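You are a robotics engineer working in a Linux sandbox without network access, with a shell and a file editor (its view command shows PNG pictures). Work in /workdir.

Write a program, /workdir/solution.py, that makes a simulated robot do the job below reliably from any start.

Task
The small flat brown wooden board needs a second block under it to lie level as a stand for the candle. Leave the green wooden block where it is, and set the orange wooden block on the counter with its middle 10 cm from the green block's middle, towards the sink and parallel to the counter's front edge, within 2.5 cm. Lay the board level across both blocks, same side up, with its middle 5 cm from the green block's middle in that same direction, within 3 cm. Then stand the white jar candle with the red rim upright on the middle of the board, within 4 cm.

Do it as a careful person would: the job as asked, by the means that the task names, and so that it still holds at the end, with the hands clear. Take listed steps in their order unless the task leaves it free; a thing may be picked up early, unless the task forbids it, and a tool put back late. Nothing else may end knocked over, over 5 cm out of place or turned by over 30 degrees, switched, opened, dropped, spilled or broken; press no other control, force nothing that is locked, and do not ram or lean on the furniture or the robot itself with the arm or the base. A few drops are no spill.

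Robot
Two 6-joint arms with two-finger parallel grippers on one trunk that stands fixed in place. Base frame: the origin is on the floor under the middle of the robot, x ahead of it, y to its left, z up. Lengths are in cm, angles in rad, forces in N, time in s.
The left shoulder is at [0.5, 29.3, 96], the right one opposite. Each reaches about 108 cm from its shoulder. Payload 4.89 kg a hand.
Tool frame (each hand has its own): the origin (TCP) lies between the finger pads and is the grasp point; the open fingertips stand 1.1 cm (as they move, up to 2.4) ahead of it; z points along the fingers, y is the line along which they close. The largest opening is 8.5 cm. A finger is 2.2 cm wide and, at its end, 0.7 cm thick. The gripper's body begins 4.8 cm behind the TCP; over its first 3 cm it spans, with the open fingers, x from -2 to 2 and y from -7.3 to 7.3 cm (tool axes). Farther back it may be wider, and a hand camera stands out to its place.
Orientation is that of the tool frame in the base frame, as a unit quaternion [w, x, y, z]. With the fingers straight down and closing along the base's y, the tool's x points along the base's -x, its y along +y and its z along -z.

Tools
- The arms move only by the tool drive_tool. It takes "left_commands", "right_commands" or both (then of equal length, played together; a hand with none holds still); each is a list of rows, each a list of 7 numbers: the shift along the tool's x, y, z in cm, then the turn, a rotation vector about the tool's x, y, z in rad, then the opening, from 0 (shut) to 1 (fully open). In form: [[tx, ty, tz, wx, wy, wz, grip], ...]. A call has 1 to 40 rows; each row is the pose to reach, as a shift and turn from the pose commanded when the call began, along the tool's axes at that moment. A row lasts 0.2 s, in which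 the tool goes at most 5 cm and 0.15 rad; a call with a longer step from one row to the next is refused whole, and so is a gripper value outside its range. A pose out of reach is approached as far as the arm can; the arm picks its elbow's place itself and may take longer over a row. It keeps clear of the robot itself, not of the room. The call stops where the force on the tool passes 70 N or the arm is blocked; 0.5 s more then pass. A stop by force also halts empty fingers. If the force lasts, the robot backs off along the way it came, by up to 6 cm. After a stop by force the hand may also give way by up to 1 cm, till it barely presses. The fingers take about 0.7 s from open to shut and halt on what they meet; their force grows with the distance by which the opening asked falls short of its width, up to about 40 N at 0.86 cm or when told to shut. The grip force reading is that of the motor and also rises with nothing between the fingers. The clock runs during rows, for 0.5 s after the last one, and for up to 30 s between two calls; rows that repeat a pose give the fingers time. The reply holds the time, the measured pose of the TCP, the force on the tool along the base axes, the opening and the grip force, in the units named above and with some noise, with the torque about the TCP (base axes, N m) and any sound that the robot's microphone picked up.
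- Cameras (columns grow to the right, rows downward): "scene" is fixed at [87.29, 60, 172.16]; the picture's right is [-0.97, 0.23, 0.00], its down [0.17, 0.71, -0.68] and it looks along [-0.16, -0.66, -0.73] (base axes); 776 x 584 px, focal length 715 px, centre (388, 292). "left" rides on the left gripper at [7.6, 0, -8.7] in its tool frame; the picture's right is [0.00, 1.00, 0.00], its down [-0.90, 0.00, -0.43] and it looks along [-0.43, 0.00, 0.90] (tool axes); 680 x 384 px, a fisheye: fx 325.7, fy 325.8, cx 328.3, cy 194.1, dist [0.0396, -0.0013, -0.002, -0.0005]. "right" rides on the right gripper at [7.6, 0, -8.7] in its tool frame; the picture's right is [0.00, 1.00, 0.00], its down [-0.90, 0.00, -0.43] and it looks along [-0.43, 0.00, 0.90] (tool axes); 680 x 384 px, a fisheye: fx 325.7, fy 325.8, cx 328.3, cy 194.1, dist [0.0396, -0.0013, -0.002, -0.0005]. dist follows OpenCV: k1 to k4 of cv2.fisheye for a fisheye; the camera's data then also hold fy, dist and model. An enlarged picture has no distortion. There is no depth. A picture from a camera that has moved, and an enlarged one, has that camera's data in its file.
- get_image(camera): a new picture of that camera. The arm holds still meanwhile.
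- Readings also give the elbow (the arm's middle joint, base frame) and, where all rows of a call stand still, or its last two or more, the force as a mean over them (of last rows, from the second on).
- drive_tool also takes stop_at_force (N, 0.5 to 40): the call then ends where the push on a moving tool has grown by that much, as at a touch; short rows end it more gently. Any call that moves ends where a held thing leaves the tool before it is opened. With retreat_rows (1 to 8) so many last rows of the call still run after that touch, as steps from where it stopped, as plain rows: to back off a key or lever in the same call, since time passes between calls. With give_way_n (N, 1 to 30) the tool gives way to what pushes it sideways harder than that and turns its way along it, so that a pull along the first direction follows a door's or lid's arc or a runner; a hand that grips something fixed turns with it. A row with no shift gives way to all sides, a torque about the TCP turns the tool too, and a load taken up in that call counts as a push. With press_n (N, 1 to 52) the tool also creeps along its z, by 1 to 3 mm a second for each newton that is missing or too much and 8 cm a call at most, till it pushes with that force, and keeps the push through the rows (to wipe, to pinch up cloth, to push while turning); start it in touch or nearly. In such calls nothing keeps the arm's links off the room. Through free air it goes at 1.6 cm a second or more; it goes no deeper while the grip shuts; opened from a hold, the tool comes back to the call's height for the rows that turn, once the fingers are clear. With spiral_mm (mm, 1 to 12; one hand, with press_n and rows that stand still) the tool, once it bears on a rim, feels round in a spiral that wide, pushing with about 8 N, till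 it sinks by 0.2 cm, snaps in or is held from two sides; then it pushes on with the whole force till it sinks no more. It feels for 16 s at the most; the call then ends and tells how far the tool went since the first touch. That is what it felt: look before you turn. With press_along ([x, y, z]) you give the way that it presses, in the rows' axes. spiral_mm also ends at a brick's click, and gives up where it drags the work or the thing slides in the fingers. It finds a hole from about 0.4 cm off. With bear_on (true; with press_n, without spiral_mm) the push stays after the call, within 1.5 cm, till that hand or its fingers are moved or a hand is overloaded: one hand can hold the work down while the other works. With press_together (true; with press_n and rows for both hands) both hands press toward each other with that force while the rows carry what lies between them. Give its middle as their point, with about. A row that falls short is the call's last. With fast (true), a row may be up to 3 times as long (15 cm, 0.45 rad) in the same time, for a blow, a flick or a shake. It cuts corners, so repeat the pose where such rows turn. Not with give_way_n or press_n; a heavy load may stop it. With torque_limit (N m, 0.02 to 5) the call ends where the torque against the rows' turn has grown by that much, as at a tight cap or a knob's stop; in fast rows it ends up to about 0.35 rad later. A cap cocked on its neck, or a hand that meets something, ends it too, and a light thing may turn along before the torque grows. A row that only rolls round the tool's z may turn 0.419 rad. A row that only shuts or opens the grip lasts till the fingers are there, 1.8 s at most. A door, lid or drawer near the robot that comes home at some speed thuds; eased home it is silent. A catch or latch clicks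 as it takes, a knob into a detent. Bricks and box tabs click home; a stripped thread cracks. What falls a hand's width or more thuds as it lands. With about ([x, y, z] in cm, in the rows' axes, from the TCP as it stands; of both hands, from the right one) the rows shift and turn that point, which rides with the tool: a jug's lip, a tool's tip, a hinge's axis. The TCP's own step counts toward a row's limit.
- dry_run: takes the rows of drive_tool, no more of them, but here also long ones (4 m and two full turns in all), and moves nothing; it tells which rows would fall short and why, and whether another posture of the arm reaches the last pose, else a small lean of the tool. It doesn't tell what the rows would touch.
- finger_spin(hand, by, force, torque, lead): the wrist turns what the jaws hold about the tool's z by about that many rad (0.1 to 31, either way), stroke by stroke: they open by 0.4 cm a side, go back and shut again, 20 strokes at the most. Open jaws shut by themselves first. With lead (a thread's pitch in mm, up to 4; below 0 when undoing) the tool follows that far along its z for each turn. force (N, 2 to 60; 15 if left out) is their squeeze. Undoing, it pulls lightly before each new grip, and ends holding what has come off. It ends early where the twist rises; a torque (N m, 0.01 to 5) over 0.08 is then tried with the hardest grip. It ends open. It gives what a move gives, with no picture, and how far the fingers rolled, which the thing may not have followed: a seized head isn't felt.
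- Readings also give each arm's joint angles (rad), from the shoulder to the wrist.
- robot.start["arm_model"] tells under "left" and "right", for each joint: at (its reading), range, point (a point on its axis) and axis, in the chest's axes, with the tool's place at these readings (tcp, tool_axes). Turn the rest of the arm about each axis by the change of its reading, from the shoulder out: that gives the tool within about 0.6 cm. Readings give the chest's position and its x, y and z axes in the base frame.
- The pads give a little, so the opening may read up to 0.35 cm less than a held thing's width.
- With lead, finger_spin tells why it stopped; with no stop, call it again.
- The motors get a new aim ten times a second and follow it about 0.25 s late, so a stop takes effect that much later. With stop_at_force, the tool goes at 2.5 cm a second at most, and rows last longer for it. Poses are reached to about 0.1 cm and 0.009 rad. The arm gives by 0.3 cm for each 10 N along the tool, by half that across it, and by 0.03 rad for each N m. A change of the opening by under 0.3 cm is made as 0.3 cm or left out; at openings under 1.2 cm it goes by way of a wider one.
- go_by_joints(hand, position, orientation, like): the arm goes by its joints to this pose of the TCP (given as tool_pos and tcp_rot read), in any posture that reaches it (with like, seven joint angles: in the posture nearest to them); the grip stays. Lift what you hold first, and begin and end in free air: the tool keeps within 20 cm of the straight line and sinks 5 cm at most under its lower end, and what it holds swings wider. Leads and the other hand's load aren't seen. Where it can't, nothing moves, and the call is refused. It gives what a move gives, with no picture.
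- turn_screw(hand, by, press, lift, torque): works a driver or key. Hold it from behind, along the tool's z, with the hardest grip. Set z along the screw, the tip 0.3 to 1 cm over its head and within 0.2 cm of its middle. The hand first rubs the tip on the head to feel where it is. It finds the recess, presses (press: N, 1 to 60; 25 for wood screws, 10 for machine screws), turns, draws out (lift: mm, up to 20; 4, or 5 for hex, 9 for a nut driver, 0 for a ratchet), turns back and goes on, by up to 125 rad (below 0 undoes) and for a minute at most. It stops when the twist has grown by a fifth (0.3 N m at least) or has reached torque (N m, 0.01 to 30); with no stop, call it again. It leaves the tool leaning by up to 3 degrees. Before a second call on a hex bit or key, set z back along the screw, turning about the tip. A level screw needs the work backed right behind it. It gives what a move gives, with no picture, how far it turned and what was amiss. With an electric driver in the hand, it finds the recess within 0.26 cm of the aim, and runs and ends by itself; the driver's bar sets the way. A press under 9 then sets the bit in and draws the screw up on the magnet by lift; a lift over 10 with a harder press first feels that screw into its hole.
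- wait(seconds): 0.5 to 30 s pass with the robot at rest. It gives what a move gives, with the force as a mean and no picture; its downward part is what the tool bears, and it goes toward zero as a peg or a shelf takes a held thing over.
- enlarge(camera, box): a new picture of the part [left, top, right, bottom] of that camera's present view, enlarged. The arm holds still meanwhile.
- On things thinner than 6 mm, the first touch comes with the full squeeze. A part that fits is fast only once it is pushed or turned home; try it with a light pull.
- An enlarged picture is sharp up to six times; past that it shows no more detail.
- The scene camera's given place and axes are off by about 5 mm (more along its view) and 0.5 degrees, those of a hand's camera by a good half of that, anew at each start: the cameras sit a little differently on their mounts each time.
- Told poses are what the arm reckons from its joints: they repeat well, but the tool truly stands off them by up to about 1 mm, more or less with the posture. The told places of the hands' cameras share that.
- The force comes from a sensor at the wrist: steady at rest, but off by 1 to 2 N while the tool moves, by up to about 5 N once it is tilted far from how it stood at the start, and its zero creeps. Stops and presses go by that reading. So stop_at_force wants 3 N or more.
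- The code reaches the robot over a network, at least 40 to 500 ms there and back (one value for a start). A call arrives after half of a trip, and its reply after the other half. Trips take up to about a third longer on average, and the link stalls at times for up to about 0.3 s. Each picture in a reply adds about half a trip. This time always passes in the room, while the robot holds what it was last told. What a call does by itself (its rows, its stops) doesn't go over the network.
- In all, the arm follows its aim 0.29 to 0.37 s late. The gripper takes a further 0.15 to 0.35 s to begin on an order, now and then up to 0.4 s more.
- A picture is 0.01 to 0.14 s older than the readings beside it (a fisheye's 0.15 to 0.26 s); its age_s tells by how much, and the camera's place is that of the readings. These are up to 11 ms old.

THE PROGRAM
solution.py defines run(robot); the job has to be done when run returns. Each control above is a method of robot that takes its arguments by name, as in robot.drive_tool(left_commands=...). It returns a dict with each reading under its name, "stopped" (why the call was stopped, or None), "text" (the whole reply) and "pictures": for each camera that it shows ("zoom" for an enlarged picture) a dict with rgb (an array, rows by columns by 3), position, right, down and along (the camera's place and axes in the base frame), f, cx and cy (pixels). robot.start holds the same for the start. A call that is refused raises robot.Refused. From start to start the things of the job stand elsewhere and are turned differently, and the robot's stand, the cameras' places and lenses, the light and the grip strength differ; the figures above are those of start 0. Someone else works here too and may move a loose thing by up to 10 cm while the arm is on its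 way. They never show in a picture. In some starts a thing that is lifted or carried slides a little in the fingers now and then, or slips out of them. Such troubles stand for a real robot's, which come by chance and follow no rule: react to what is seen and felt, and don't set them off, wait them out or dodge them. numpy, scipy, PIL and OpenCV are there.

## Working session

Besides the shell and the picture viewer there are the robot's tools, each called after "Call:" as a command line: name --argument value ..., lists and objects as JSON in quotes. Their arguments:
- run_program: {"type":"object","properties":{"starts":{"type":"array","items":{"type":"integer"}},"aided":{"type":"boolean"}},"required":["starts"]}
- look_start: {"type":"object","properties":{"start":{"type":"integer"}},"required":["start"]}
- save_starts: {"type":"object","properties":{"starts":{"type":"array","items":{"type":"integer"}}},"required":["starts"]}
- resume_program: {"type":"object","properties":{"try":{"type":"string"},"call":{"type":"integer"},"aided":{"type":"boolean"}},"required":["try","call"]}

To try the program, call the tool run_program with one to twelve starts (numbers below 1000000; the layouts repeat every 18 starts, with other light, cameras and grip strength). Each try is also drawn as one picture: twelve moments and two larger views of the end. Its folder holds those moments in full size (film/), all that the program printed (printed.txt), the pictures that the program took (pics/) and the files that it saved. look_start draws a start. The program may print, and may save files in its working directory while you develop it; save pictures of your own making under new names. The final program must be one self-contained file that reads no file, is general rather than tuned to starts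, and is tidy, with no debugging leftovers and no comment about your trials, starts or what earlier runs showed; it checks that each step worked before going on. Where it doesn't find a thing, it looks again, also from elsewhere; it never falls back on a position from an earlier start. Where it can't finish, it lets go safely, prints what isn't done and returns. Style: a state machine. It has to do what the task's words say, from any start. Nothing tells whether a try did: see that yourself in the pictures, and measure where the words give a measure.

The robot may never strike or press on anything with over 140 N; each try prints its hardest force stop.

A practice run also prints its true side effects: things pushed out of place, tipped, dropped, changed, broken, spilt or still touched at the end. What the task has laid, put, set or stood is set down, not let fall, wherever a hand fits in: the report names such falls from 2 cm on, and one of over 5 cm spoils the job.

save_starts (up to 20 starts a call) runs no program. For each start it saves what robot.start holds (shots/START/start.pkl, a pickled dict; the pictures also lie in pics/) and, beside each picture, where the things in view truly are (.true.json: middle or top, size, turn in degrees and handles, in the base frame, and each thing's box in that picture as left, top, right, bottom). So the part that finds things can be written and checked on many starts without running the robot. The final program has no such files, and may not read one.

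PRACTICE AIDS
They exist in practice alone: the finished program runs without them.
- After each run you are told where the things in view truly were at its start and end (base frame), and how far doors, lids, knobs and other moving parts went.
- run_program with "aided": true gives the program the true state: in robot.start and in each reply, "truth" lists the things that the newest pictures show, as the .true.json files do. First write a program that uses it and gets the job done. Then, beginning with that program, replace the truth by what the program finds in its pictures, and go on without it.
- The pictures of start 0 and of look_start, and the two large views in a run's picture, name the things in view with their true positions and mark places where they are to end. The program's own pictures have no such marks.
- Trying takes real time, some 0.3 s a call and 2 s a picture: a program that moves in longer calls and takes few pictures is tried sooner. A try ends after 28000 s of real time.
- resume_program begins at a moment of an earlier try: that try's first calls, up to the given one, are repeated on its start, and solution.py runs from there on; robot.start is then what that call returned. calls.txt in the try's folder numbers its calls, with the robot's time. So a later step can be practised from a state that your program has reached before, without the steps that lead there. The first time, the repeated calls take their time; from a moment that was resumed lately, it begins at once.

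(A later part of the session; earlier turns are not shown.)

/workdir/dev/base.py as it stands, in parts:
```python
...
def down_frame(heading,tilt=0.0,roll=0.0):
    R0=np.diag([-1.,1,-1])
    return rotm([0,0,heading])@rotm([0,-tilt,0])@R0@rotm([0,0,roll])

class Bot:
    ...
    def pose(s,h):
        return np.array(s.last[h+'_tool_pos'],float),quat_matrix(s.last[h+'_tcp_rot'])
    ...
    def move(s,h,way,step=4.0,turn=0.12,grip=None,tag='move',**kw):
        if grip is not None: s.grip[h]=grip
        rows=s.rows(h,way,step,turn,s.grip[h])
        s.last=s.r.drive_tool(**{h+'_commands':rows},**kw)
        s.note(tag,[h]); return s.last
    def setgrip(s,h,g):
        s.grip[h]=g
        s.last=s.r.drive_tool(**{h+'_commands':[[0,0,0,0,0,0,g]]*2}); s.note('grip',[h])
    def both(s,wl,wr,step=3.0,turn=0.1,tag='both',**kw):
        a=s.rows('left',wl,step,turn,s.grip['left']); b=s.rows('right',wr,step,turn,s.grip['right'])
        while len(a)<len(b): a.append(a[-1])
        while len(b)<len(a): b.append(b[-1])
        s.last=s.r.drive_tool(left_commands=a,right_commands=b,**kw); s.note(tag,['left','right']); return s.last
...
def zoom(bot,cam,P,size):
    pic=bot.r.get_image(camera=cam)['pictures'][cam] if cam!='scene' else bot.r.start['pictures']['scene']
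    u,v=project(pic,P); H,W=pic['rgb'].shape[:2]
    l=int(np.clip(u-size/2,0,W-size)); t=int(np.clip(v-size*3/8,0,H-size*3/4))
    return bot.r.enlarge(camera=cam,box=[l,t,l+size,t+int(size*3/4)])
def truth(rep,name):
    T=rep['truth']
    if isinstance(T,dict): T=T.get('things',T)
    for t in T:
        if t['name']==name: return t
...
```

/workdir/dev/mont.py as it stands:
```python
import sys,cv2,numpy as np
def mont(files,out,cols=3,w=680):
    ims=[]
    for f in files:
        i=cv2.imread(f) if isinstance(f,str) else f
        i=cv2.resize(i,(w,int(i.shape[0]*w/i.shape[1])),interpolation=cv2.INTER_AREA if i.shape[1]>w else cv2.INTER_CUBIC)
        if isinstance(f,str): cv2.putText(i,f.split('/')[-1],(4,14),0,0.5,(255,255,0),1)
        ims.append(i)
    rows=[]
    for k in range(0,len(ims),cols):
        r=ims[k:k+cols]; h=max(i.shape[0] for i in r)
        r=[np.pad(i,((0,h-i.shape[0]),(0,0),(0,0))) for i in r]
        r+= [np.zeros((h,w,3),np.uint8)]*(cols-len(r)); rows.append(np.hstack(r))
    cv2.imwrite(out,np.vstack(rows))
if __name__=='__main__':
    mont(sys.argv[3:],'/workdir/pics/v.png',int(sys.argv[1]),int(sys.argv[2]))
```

View /workdir/pics/v.png

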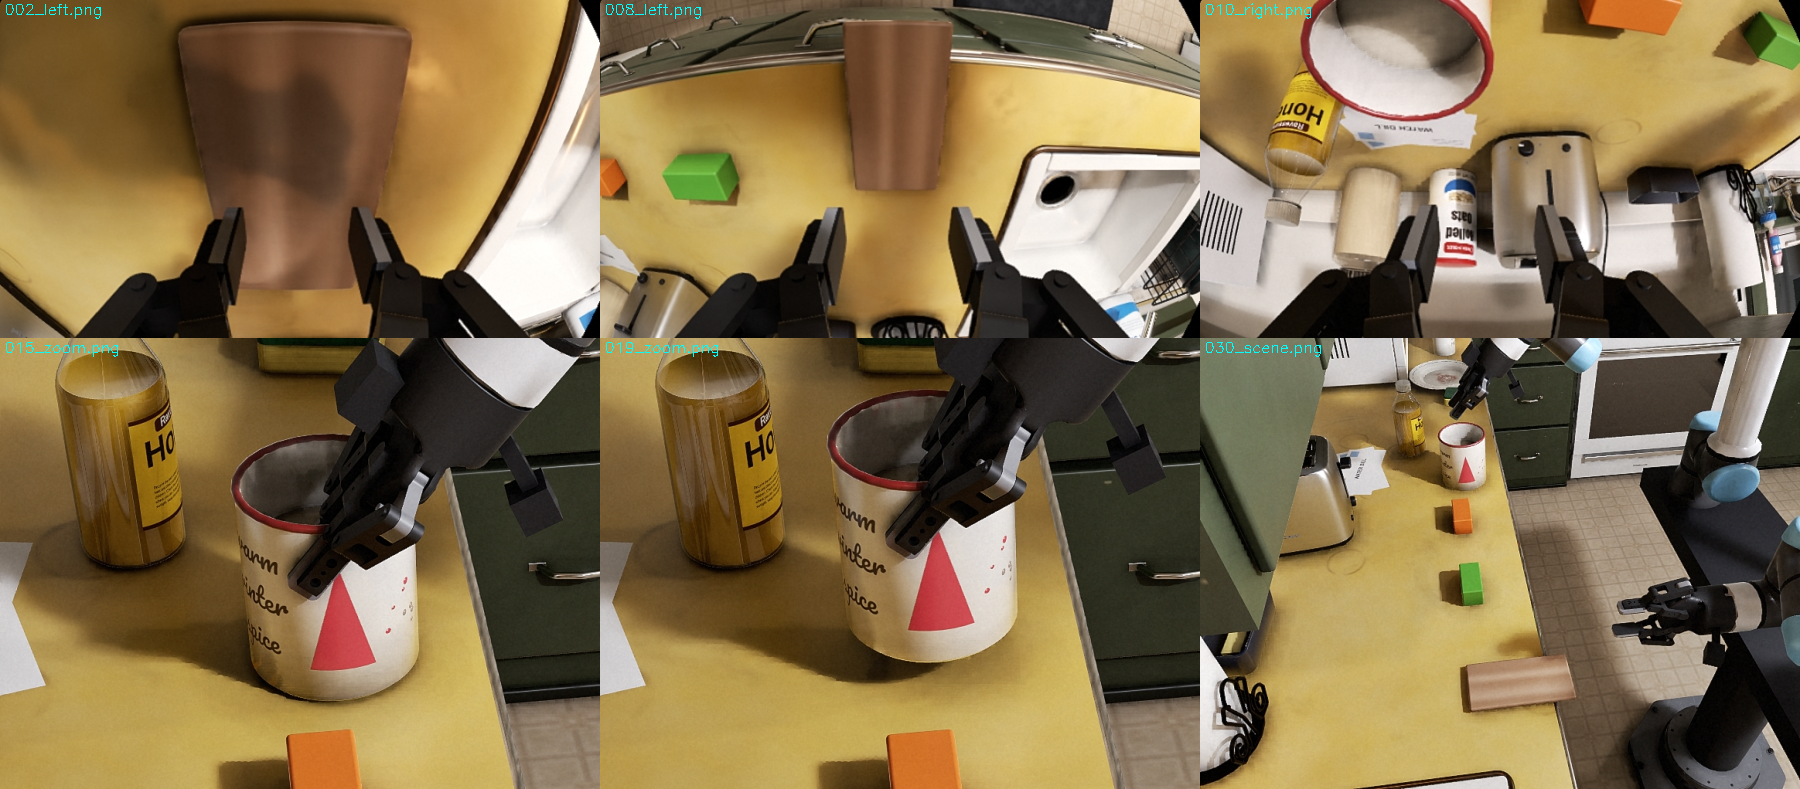

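```bash
cd /workdir; cat > dev/e3.py <<'E'
def tr(b,name,cam='scene'):
    r=b.r.get_image(camera=cam); t=truth(r,name); print('   TRUE',t); return t
def run(robot):
    b=Bot(robot)
    G=np.array([70.8,-3.0,93.]); O=np.array([71,-24.1,93.])
    H=lambda a:down_frame(0,math.pi/2-math.radians(a),math.pi/2)
    # edge probe
    b.move('left',[([48,30,100],H(0)),([54,30,89.8],H(0))],grip=0)
    b.move('left',[([59,30,89.8],H(0))],step=0.3,stop_at_force=6)
    b.move('left',[([52,30,89.8],H(0)),([52,30,102],H(0)),([72,9,102],H(0))],grip=0.15)
    for a,g in [(0,0.15),(10,0.15),(10,0.55),(15,0.55)]:
        b.move('left',[([72,9,99],H(a))],grip=g)
        b.move('left',[([72,9,93],H(a))],step=0.3,stop_at_force=6,tag='PROBE %s %s'%(a,g))
    zoom(b,'scene',np.array([65,9,95]),300)
    b.move('left',[([72,9,102],H(0)),([50,19.5,102],H(0))],grip=0.5)
    # right hand probes
    for a in [0.7,0.9]:
        R=down_frame(0,a)
        b.move('right',[([80,-15,113],R),([80,-15,97],R)],grip=0.5)
        b.move('right',[([80,-15,91],R)],step=0.3,stop_at_force=6,tag='PROBE cam %s'%a)
    zoom(b,'scene',np.array([75,-15,95]),300)
    R=down_frame(math.pi/2,0)
    b.move('right',[([80,-15,110],down_frame(0,0.5)),(O+[0,0,17],R)],grip=0.8)
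    robot.get_image(camera='right')
    b.move('right',[(O+[0,0,0.5],R)],step=2)
    b.setgrip('right',0)
    b.move('right',[(O+[0,0,2],R),(O+[7,10,2],R),(G+[7,10,2],R),(G+[0,10,2],R)],step=2)
    robot.get_image(camera='right')
    b.move('right',[(G+[0,10,-0.2],R)],step=0.3,stop_at_force=5)
    b.setgrip('right',0.7)
    b.move('right',[(G+[0,10,20],R),([55,-25,118],down_frame(0,0))])
    tr(b,'building brick')
    b.move('left',[([50,19.5,91.65],H(0))])
    robot.get_image(camera='left')
    b.move('left',[([56.3,19.5,91.65],H(0))],step=1,stop_at_force=8)
    b.setgrip('left',0)
    robot.get_image(camera='left')
    b.move('left',[([56.3,19.5,99],H(0))],step=1)
    tr(b,'butter dish lid')
    robot.get_image(camera='left')
    b.move('left',[([62.3,19.5,99],H(10)),([62.3,2,99],H(10))],step=2)
    tr(b,'butter dish lid')
    b.move('left',[([62.3,2,96],H(10))],step=0.25,stop_at_force=3)
    zoom(b,'scene',np.array([65,2,95]),250)
    tr(b,'butter dish lid')
    p,R=b.pose('left')
    for g in (0.25,0.35,0.45,0.55,0.62):
        b.setgrip('left',g)
    zoom(b,'scene',np.array([65,2,95]),250)
    b.move('left',[(p+[-6,0,0],R)],step=1)
    tr(b,'butter dish lid')
E
cat dev/base.py dev/e3.py > solution.py
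```

```text
(no output)
```

Call:
resume_program --try "003_start7" --call 27 --aided true

```text
start 7: the program ran to its end; ended at 134 s after 49 calls; force stops 0; side effects: none; picture: runs/004_start7/film.png
truly, at the start (base frame, cm): building brick middle [71.0, -24.1, 93.0], turned -90.0 degrees; toaster counter top [81.0, -15.0, 91.0], turned -90.0 degrees; butter dish lid middle [83.4, 20.1, 91.6], turned 0.0 degrees; jar candle middle [69.7, -41.6, 97.2], turned 161.0 degrees; building brick middle [70.8, -3.0, 93.0], turned -90.0 degrees
truly, at the end (base frame, cm): building brick middle [70.9, 6.8, 93.0], turned -90.0 degrees; toaster counter top [81.0, -15.0, 91.0], turned -90.0 degrees; butter dish lid middle [71.2, 2.1, 95.6], turned 0.0 degrees; jar candle middle [69.2, -41.1, 97.2], turned 156.0 degrees; building brick middle [70.8, -3.0, 93.0], turned -90.0 degrees; cutlery drawer middle [84.0, 12.4, 74.8], slid to 0.0 (shut 0.0, open 45.0)
truly, parts that move: cutlery drawer slides from 0 (shut) to 450 (open) mm: 0 at the start, 0 to 0 on the way, 0 at the end; sink tap turns from 0 (shut) to 70 (open) degrees: 0 at the start, 0 to 0 on the way, 0 at the end; toaster browning dial turns from 0 (shut) to 250 (open) degrees: 100 at the start, 100 to 100 on the way, 100 at the end; toaster lever slides from 0 (shut) to 76 (open) mm: -0 at the start, -0 to -0 on the way, -0 at the end; utensil drawer slides from 0 (shut) to 450 (open) mm: 0 at the start, 0 to 0 on the way, 0 at the end; toaster cancel button slides from 0 (shut) to 2 (open) mm: -0 at the start, -0 to -0 on the way, -0 at the end
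: the force on the tool changed by as much as was asked; the commanded pose now lies on the row's line, as far along as the tool got
grip right t 103.7 p [70.84, 6.95, 93.41] F [0.2, -0.6, 0.6] M [0.06, 0.03, 0.02] w 6.0 gf 0.2 stop None
move right t 108.3 p [55.05, -25.09, 117.92] F [0.7, 0.1, 0.4] M [-0.02, 0.11, 0.01] w 6.0 gf 0.1 stop None
   TRUE {'name': 'building brick', 'centre': [70.8, 6.9, 93.0], 'size': [8.0, 4.0, 4.0], 'yaw': -90.0, 'tilt': 0, 'foot_top_z': [91.0, 95.0]}
move left t 109.8 p [49.93, 19.49, 91.69] F [-1.4, 0.2, 0.5] M [0.08, 0.0, -0.07] w 4.24 gf 0.0 stop None
move left t 113.2 p [56.36, 19.56, 91.59] F [-1.5, 0.6, 0.1] M [0.08, -0.05, -0.14] w 4.24 gf 0.1 stop None
grip left t 114.9 p [56.33, 19.56, 91.61] F [-1.6, 0.3, 0.7] M [0.05, -0.09, -0.07] w 1.32 gf 21.0 stop None
move left t 117.3 p [56.34, 19.48, 98.95] F [-0.8, 0.4, -0.6] M [0.07, 0.0, -0.13] w 1.28 gf 20.4 stop None
   TRUE {'name': 'butter dish lid', 'centre': [64.7, 19.4, 99.0], 'size': [17.4, 8.9, 1.3], 'yaw': 0.0, 'tilt': 0, 'foot_top_z': [98.3, 99.7]}
move left t 120.8 p [62.32, 1.95, 99.11] F [-0.9, 0.8, -0.9] M [0.06, -0.03, -0.18] w 1.28 gf 20.3 stop None
   TRUE {'name': 'butter dish lid', 'centre': [71.2, 2.0, 97.6], 'size': [17.4, 8.9, 1.3], 'yaw': 1.0, 'tilt': 10, 'foot_top_z': [95.4, 99.7]}
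move left t 123.8 p [62.34, 2.05, 96.94] F [-0.7, 0.3, -0.6] M [0.05, 0.0, -0.1] w 1.32 gf 20.4 stop stopped in row 11 (left hand): the force on the tool changed by as much as was asked; the commanded pose now lies on the row's line, as far along as the tool got
   TRUE {'name': 'butter dish lid', 'centre': [71.3, 2.1, 96.0], 'size': [17.4, 8.9, 1.3], 'yaw': 0.0, 'tilt': 5, 'foot_top_z': [94.6, 97.5]}
grip left t 125.7 p [62.3, 2.08, 96.99] F [-1.2, 0.1, -0.4] M [0.06, -0.13, -0.08] w 2.12 gf 0.0 stop None
grip left t 127.2 p [62.3, 2.08, 96.99] F [-1.1, 0.3, -0.4] M [0.06, -0.11, -0.1] w 2.96 gf 0.6 stop None
grip left t 128.9 p [62.3, 2.08, 96.99] F [-0.7, 0.0, -0.2] M [0.07, -0.1, -0.06] w 3.84 gf 0.0 stop None
grip left t 130.5 p [62.3, 2.08, 96.99] F [-0.9, 0.3, -0.2] M [0.06, -0.12, -0.1] w 4.64 gf 0.1 stop None
grip left t 131.8 p [62.3, 2.08, 96.99] F [-0.8, 0.2, -0.4] M [0.07, -0.14, -0.09] w 5.24 gf 0.0 stop None
move left t 133.9 p [56.33, 2.04, 96.94] F [-0.8, 0.0, 0.2] M [0.07, -0.05, -0.06] w 5.24 gf 0.0 stop None
   TRUE {'name': 'butter dish lid', 'centre': [71.2, 2.1, 95.6], 'size': [17.4, 8.9, 1.3], 'yaw': 0.0, 'tilt': 0, 'foot_top_z': [95.0, 96.3]}
```

```bash
cd /workdir; head -26 runs/004_start7/printed.txt | cut -c1-150; ls runs/004_start7/pics/*.png | xargs -n1 basename | tr '\n' ' '; python3 dev/mont.py 3 600 $(ls runs/004_start7/pics/*.png | grep -v 'scene' | tail -9)
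```

```text
move left t 45.2 p [53.9, 29.95, 89.83] F [-1.4, 0.3, 1.0] M [0.06, 0.08, -0.1] w 0.0 gf 16.8 stop None
move left t 48.5 p [57.13, 30.02, 89.81] F [-2.6, 0.8, 0.6] M [0.05, 0.0, -0.14] w 0.0 gf 16.6 stop stopped in row 13 (left hand): the force on the to
move left t 52.1 p [71.97, 8.97, 101.95] F [-1.4, 0.2, -0.4] M [0.06, -0.11, -0.09] w 1.28 gf 0.1 stop None
move left t 53.0 p [71.99, 9.02, 99.02] F [-1.3, 0.4, 0.5] M [0.07, 0.01, -0.12] w 1.28 gf 0.0 stop None
PROBE 0 0.15 left t 55.4 p [72.05, 9.01, 97.32] F [-1.8, 0.1, 1.9] M [0.08, 0.08, -0.06] w 1.28 gf 0.1 stop stopped in row 9 (left hand): the force on
move left t 56.5 p [71.97, 9.03, 98.98] F [-1.7, 0.2, -0.4] M [0.05, -0.15, -0.09] w 1.28 gf 0.1 stop None
PROBE 10 0.15 left t 59.6 p [71.99, 9.0, 96.03] F [-1.0, 1.2, 1.6] M [0.04, 0.02, -0.21] w 1.28 gf 0.1 stop stopped in row 13 (left hand): the force o
move left t 61.2 p [72.0, 9.03, 99.02] F [-1.3, 0.7, -0.4] M [0.05, -0.15, -0.16] w 4.68 gf 0.1 stop None
PROBE 10 0.55 left t 64.2 p [71.99, 9.02, 96.35] F [-1.0, -0.1, 0.9] M [0.08, 0.01, -0.03] w 4.68 gf 0.6 stop stopped in row 12 (left hand): the force
move left t 65.1 p [71.93, 9.01, 99.01] F [-0.9, 0.8, -0.7] M [0.01, -0.18, -0.17] w 4.68 gf 0.1 stop None
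PROBE 15 0.55 left t 68.7 p [72.01, 8.98, 95.52] F [-1.2, 0.8, 0.7] M [0.06, -0.13, -0.16] w 4.64 gf 0.1 stop stopped in row 15 (left hand): the force
move left t 71.6 p [49.98, 19.55, 101.88] F [-1.6, 0.8, 0.3] M [0.07, -0.03, -0.16] w 4.24 gf 0.1 stop None
move right t 74.3 p [80.01, -15.01, 97.06] F [5.4, -4.2, -0.1] M [0.38, 0.58, 0.45] w 4.24 gf 0.0 stop None
PROBE cam 0.7 right t 78.1 p [79.96, -15.02, 93.31] F [5.3, -3.4, 0.8] M [0.25, 0.52, 0.39] w 4.24 gf 0.2 stop stopped in row 16 (right hand): the for
move right t 80.8 p [80.11, -15.01, 96.96] F [7.0, -4.4, -0.5] M [0.31, 0.58, 0.56] w 4.24 gf 0.0 stop None
PROBE cam 0.9 right t 84.6 p [79.98, -15.02, 93.15] F [7.3, -5.4, 0.4] M [0.36, 0.52, 0.68] w 4.24 gf 0.3 stop stopped in row 16 (right hand): the for
move right t 89.3 p [71.0, -24.14, 109.99] F [0.5, 0.3, 0.7] M [-0.05, 0.07, -0.01] w 6.84 gf 0.1 stop None
move right t 92.0 p [71.02, -24.01, 93.44] F [0.1, -0.3, 0.7] M [0.05, 0.0, -0.01] w 6.84 gf 0.1 stop None
grip right t 94.4 p [71.01, -24.02, 93.44] F [0.0, -0.2, 1.0] M [0.04, 0.01, 0.0] w 4.0 gf 20.6 stop None
move right t 99.7 p [70.75, 6.96, 95.05] F [0.2, -0.3, 0.1] M [0.05, 0.02, -0.01] w 4.0 gf 20.9 stop None
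move right t 102.2 p [70.84, 6.95, 93.41] F [0.5, 0.1, 1.0] M [0.02, 0.06, 0.0] w 4.0 gf 20.9 stop stopped in row 8 (right hand): the force on the too
grip right t 103.7 p [70.84, 6.95, 93.41] F [0.2, -0.6, 0.6] M [0.06, 0.03, 0.02] w 6.0 gf 0.2 stop None
move right t 108.3 p [55.05, -25.09, 117.92] F [0.7, 0.1, 0.4] M [-0.02, 0.11, 0.01] w 6.0 gf 0.1 stop None
   TRUE {'name': 'building brick', 'centre': [70.8, 6.9, 93.0], 'size': [8.0, 4.0, 4.0], 'yaw': -90.0, 'tilt': 0, 'foot_top_z': [91.0, 95.0]}
move left t 109.8 p [49.93, 19.49, 91.69] F [-1.4, 0.2, 0.5] M [0.08, 0.0, -0.07] w 4.24 gf 0.0 stop None
move left t 113.2 p [56.36, 19.56, 91.59] F [-1.5, 0.6, 0.1] M [0.08, -0.05, -0.14] w 4.24 gf 0.1 stop None
035_scene.png 051_zoom.png 059_zoom.png 062_right.png 068_right.png 073_scene.png 075_left.png 079_left.png 081_scene.png 082_left.png 084_scene.png 086_zoom.png 087_scene.png 094_zoom.png 096_scene.png 
```

View /workdir/pics/v.png

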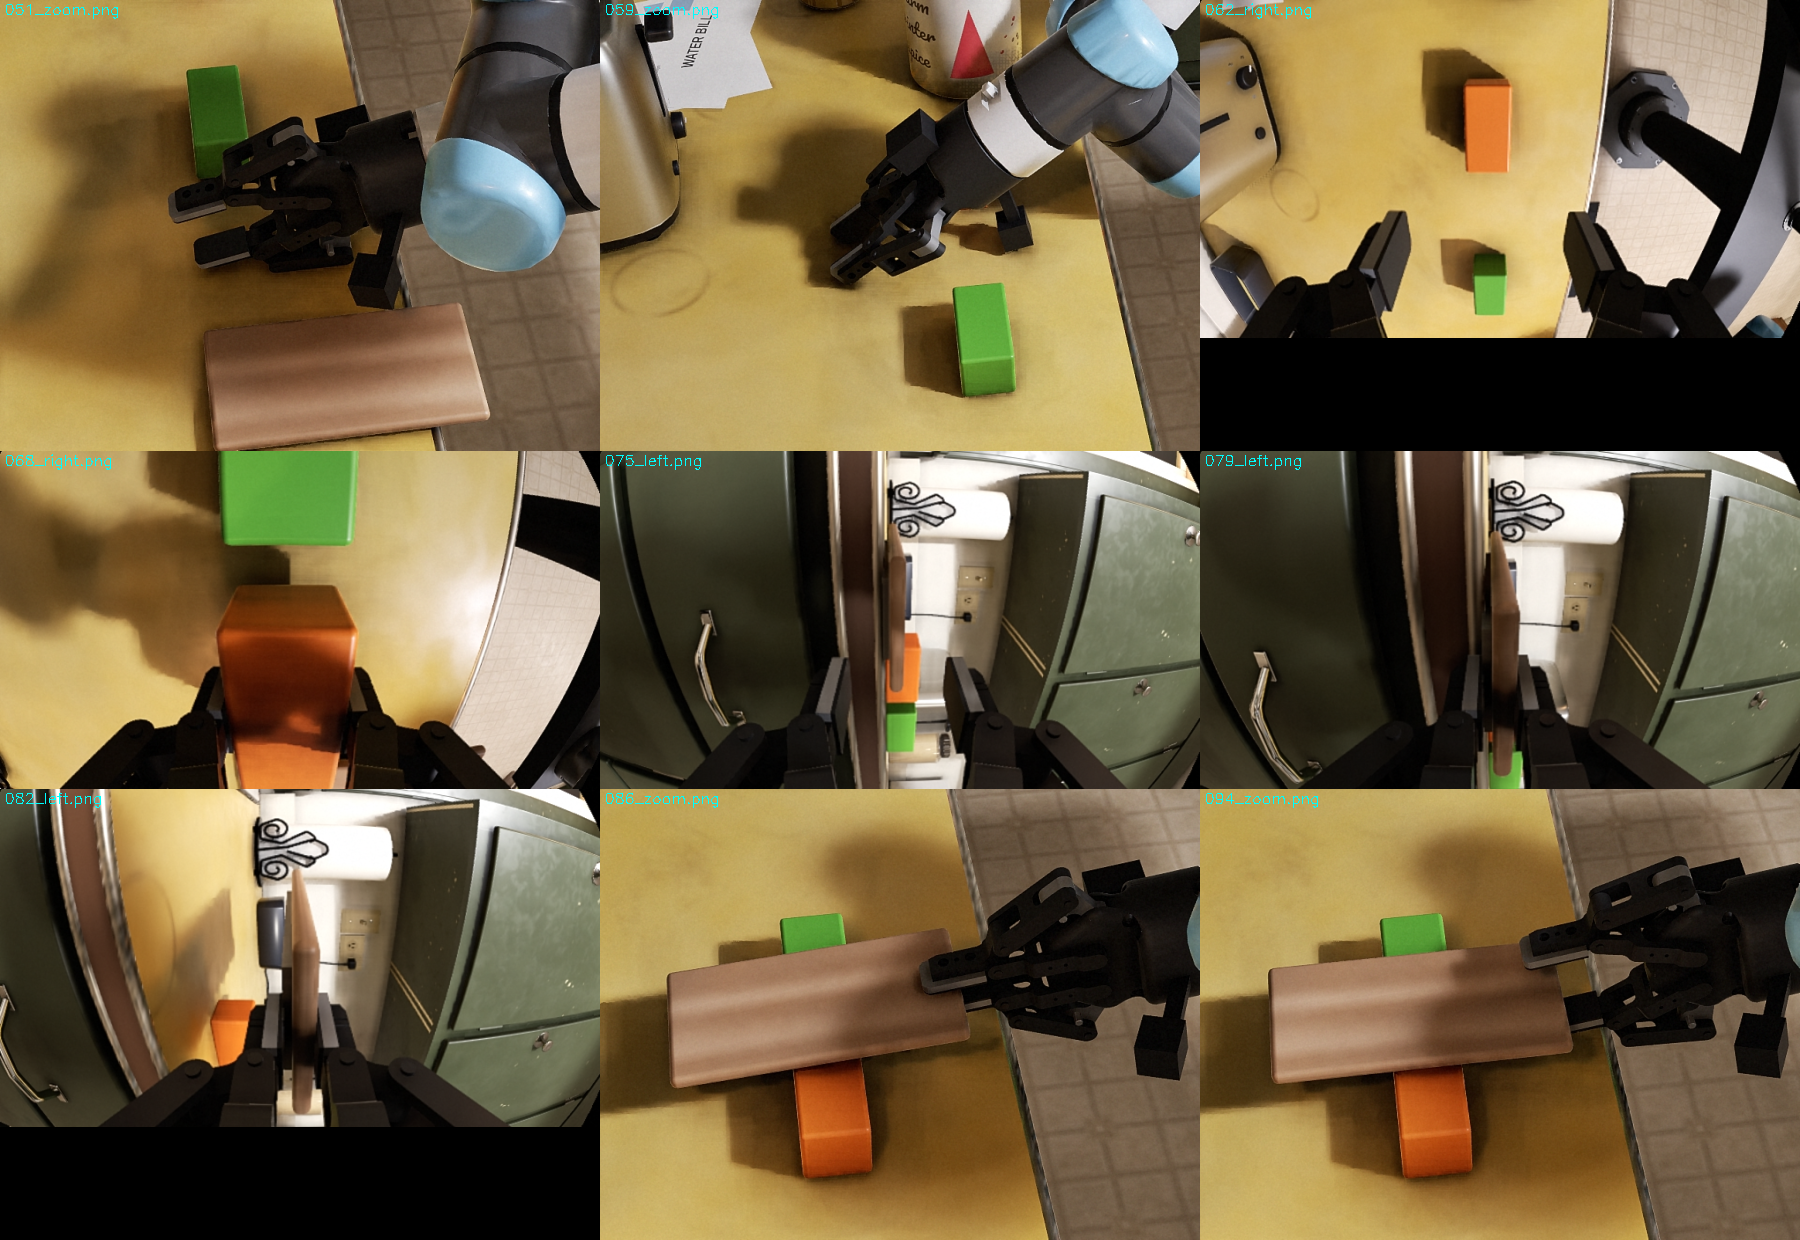

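Call:
save_starts --starts '[18,19,20,21,22,23,24,25,26,27,28,29,30,31,32,33,34,35,36,37]'

```text
shots/18: start.pkl, pics/000_scene.true.json, pics/000_right.true.json, pics/000_left.true.json
shots/19: start.pkl, pics/000_scene.true.json, pics/000_right.true.json, pics/000_left.true.json
shots/20: start.pkl, pics/000_scene.true.json, pics/000_right.true.json, pics/000_left.true.json
shots/21: start.pkl, pics/000_scene.true.json, pics/000_right.true.json, pics/000_left.true.json
shots/22: start.pkl, pics/000_scene.true.json, pics/000_right.true.json, pics/000_left.true.json
shots/23: start.pkl, pics/000_scene.true.json, pics/000_right.true.json, pics/000_left.true.json
shots/24: start.pkl, pics/000_scene.true.json, pics/000_right.true.json, pics/000_left.true.json
shots/25: start.pkl, pics/000_scene.true.json, pics/000_right.true.json, pics/000_left.true.json
shots/26: start.pkl, pics/000_scene.true.json, pics/000_right.true.json, pics/000_left.true.json
shots/27: start.pkl, pics/000_scene.true.json, pics/000_right.true.json, pics/000_left.true.json
shots/28: start.pkl, pics/000_scene.true.json, pics/000_right.true.json, pics/000_left.true.json
shots/29: start.pkl, pics/000_scene.true.json, pics/000_right.true.json, pics/000_left.true.json
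shots/30: start.pkl, pics/000_scene.true.json, pics/000_right.true.json, pics/000_left.true.json
shots/31: start.pkl, pics/000_scene.true.json, pics/000_right.true.json, pics/000_left.true.json
shots/32: start.pkl, pics/000_scene.true.json, pics/000_right.true.json, pics/000_left.true.json
shots/33: start.pkl, pics/000_scene.true.json, pics/000_right.true.json, pics/000_left.true.json
shots/34: start.pkl, pics/000_scene.true.json, pics/000_right.true.json, pics/000_left.true.json
shots/35: start.pkl, pics/000_scene.true.json, pics/000_right.true.json, pics/000_left.true.json
shots/36: start.pkl, pics/000_scene.true.json, pics/000_right.true.json, pics/000_left.true.json
shots/37: start.pkl, pics/000_scene.true.json, pics/000_right.true.json, pics/000_left.true.json
```

Call:
save_starts --starts '[38,39,40,41,42,43,44,45,46,47,48,49,50,51,52,53,54,55,56,57]'

```text
shots/38: start.pkl, pics/000_scene.true.json, pics/000_right.true.json, pics/000_left.true.json
shots/39: start.pkl, pics/000_scene.true.json, pics/000_right.true.json, pics/000_left.true.json
shots/40: start.pkl, pics/000_scene.true.json, pics/000_right.true.json, pics/000_left.true.json
shots/41: start.pkl, pics/000_scene.true.json, pics/000_right.true.json, pics/000_left.true.json
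shots/42: start.pkl, pics/000_scene.true.json, pics/000_right.true.json, pics/000_left.true.json
shots/43: start.pkl, pics/000_scene.true.json, pics/000_right.true.json, pics/000_left.true.json
shots/44: start.pkl, pics/000_scene.true.json, pics/000_right.true.json, pics/000_left.true.json
shots/45: start.pkl, pics/000_scene.true.json, pics/000_right.true.json, pics/000_left.true.json
shots/46: start.pkl, pics/000_scene.true.json, pics/000_right.true.json, pics/000_left.true.json
shots/47: start.pkl, pics/000_scene.true.json, pics/000_right.true.json, pics/000_left.true.json
shots/48: start.pkl, pics/000_scene.true.json, pics/000_right.true.json, pics/000_left.true.json
shots/49: start.pkl, pics/000_scene.true.json, pics/000_right.true.json, pics/000_left.true.json
shots/50: start.pkl, pics/000_scene.true.json, pics/000_right.true.json, pics/000_left.true.json
shots/51: start.pkl, pics/000_scene.true.json, pics/000_right.true.json, pics/000_left.true.json
shots/52: start.pkl, pics/000_scene.true.json, pics/000_right.true.json, pics/000_left.true.json
shots/53: start.pkl, pics/000_scene.true.json, pics/000_right.true.json, pics/000_left.true.json
shots/54: start.pkl, pics/000_scene.true.json, pics/000_right.true.json, pics/000_left.true.json
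shots/55: start.pkl, pics/000_scene.true.json, pics/000_right.true.json, pics/000_left.true.json
shots/56: start.pkl, pics/000_scene.true.json, pics/000_right.true.json, pics/000_left.true.json
shots/57: start.pkl, pics/000_scene.true.json, pics/000_right.true.json, pics/000_left.true.json
```

```bash
cd /workdir; cat > dev/e4.py <<'E'
def run(robot):
    import pickle
    b=Bot(robot)
    edge=truth(robot.start,'toaster counter')['top'][0]-21.5
    R=down_frame(0,0.3)
    b.both([([edge,22,122],R)],[([edge,-22,122],R)],step=4)
    out=[]
    for c in ('left','right'):
        r=robot.get_image(camera=c); out.append((r['pictures'][c],r['truth']))
    B=np.array(truth(robot.start,'butter dish lid')['centre']); C=np.array(truth(robot.start,'jar candle')['centre'])
    O=np.array(truth(robot.start,'building brick')['centre'])
    b.both([([min(B[0]-5,edge+20),B[1],108],R)],[([min(C[0]-5,edge+15),C[1]+3,118],down_frame(0,0.2))],step=4)
    for c in ('left','right'):
        r=robot.get_image(camera=c); out.append((r['pictures'][c],r['truth']))
    pickle.dump(out,open('views.pkl','wb'))
E
cat dev/base.py dev/e4.py > solution.py
```

```text
(no output)
```

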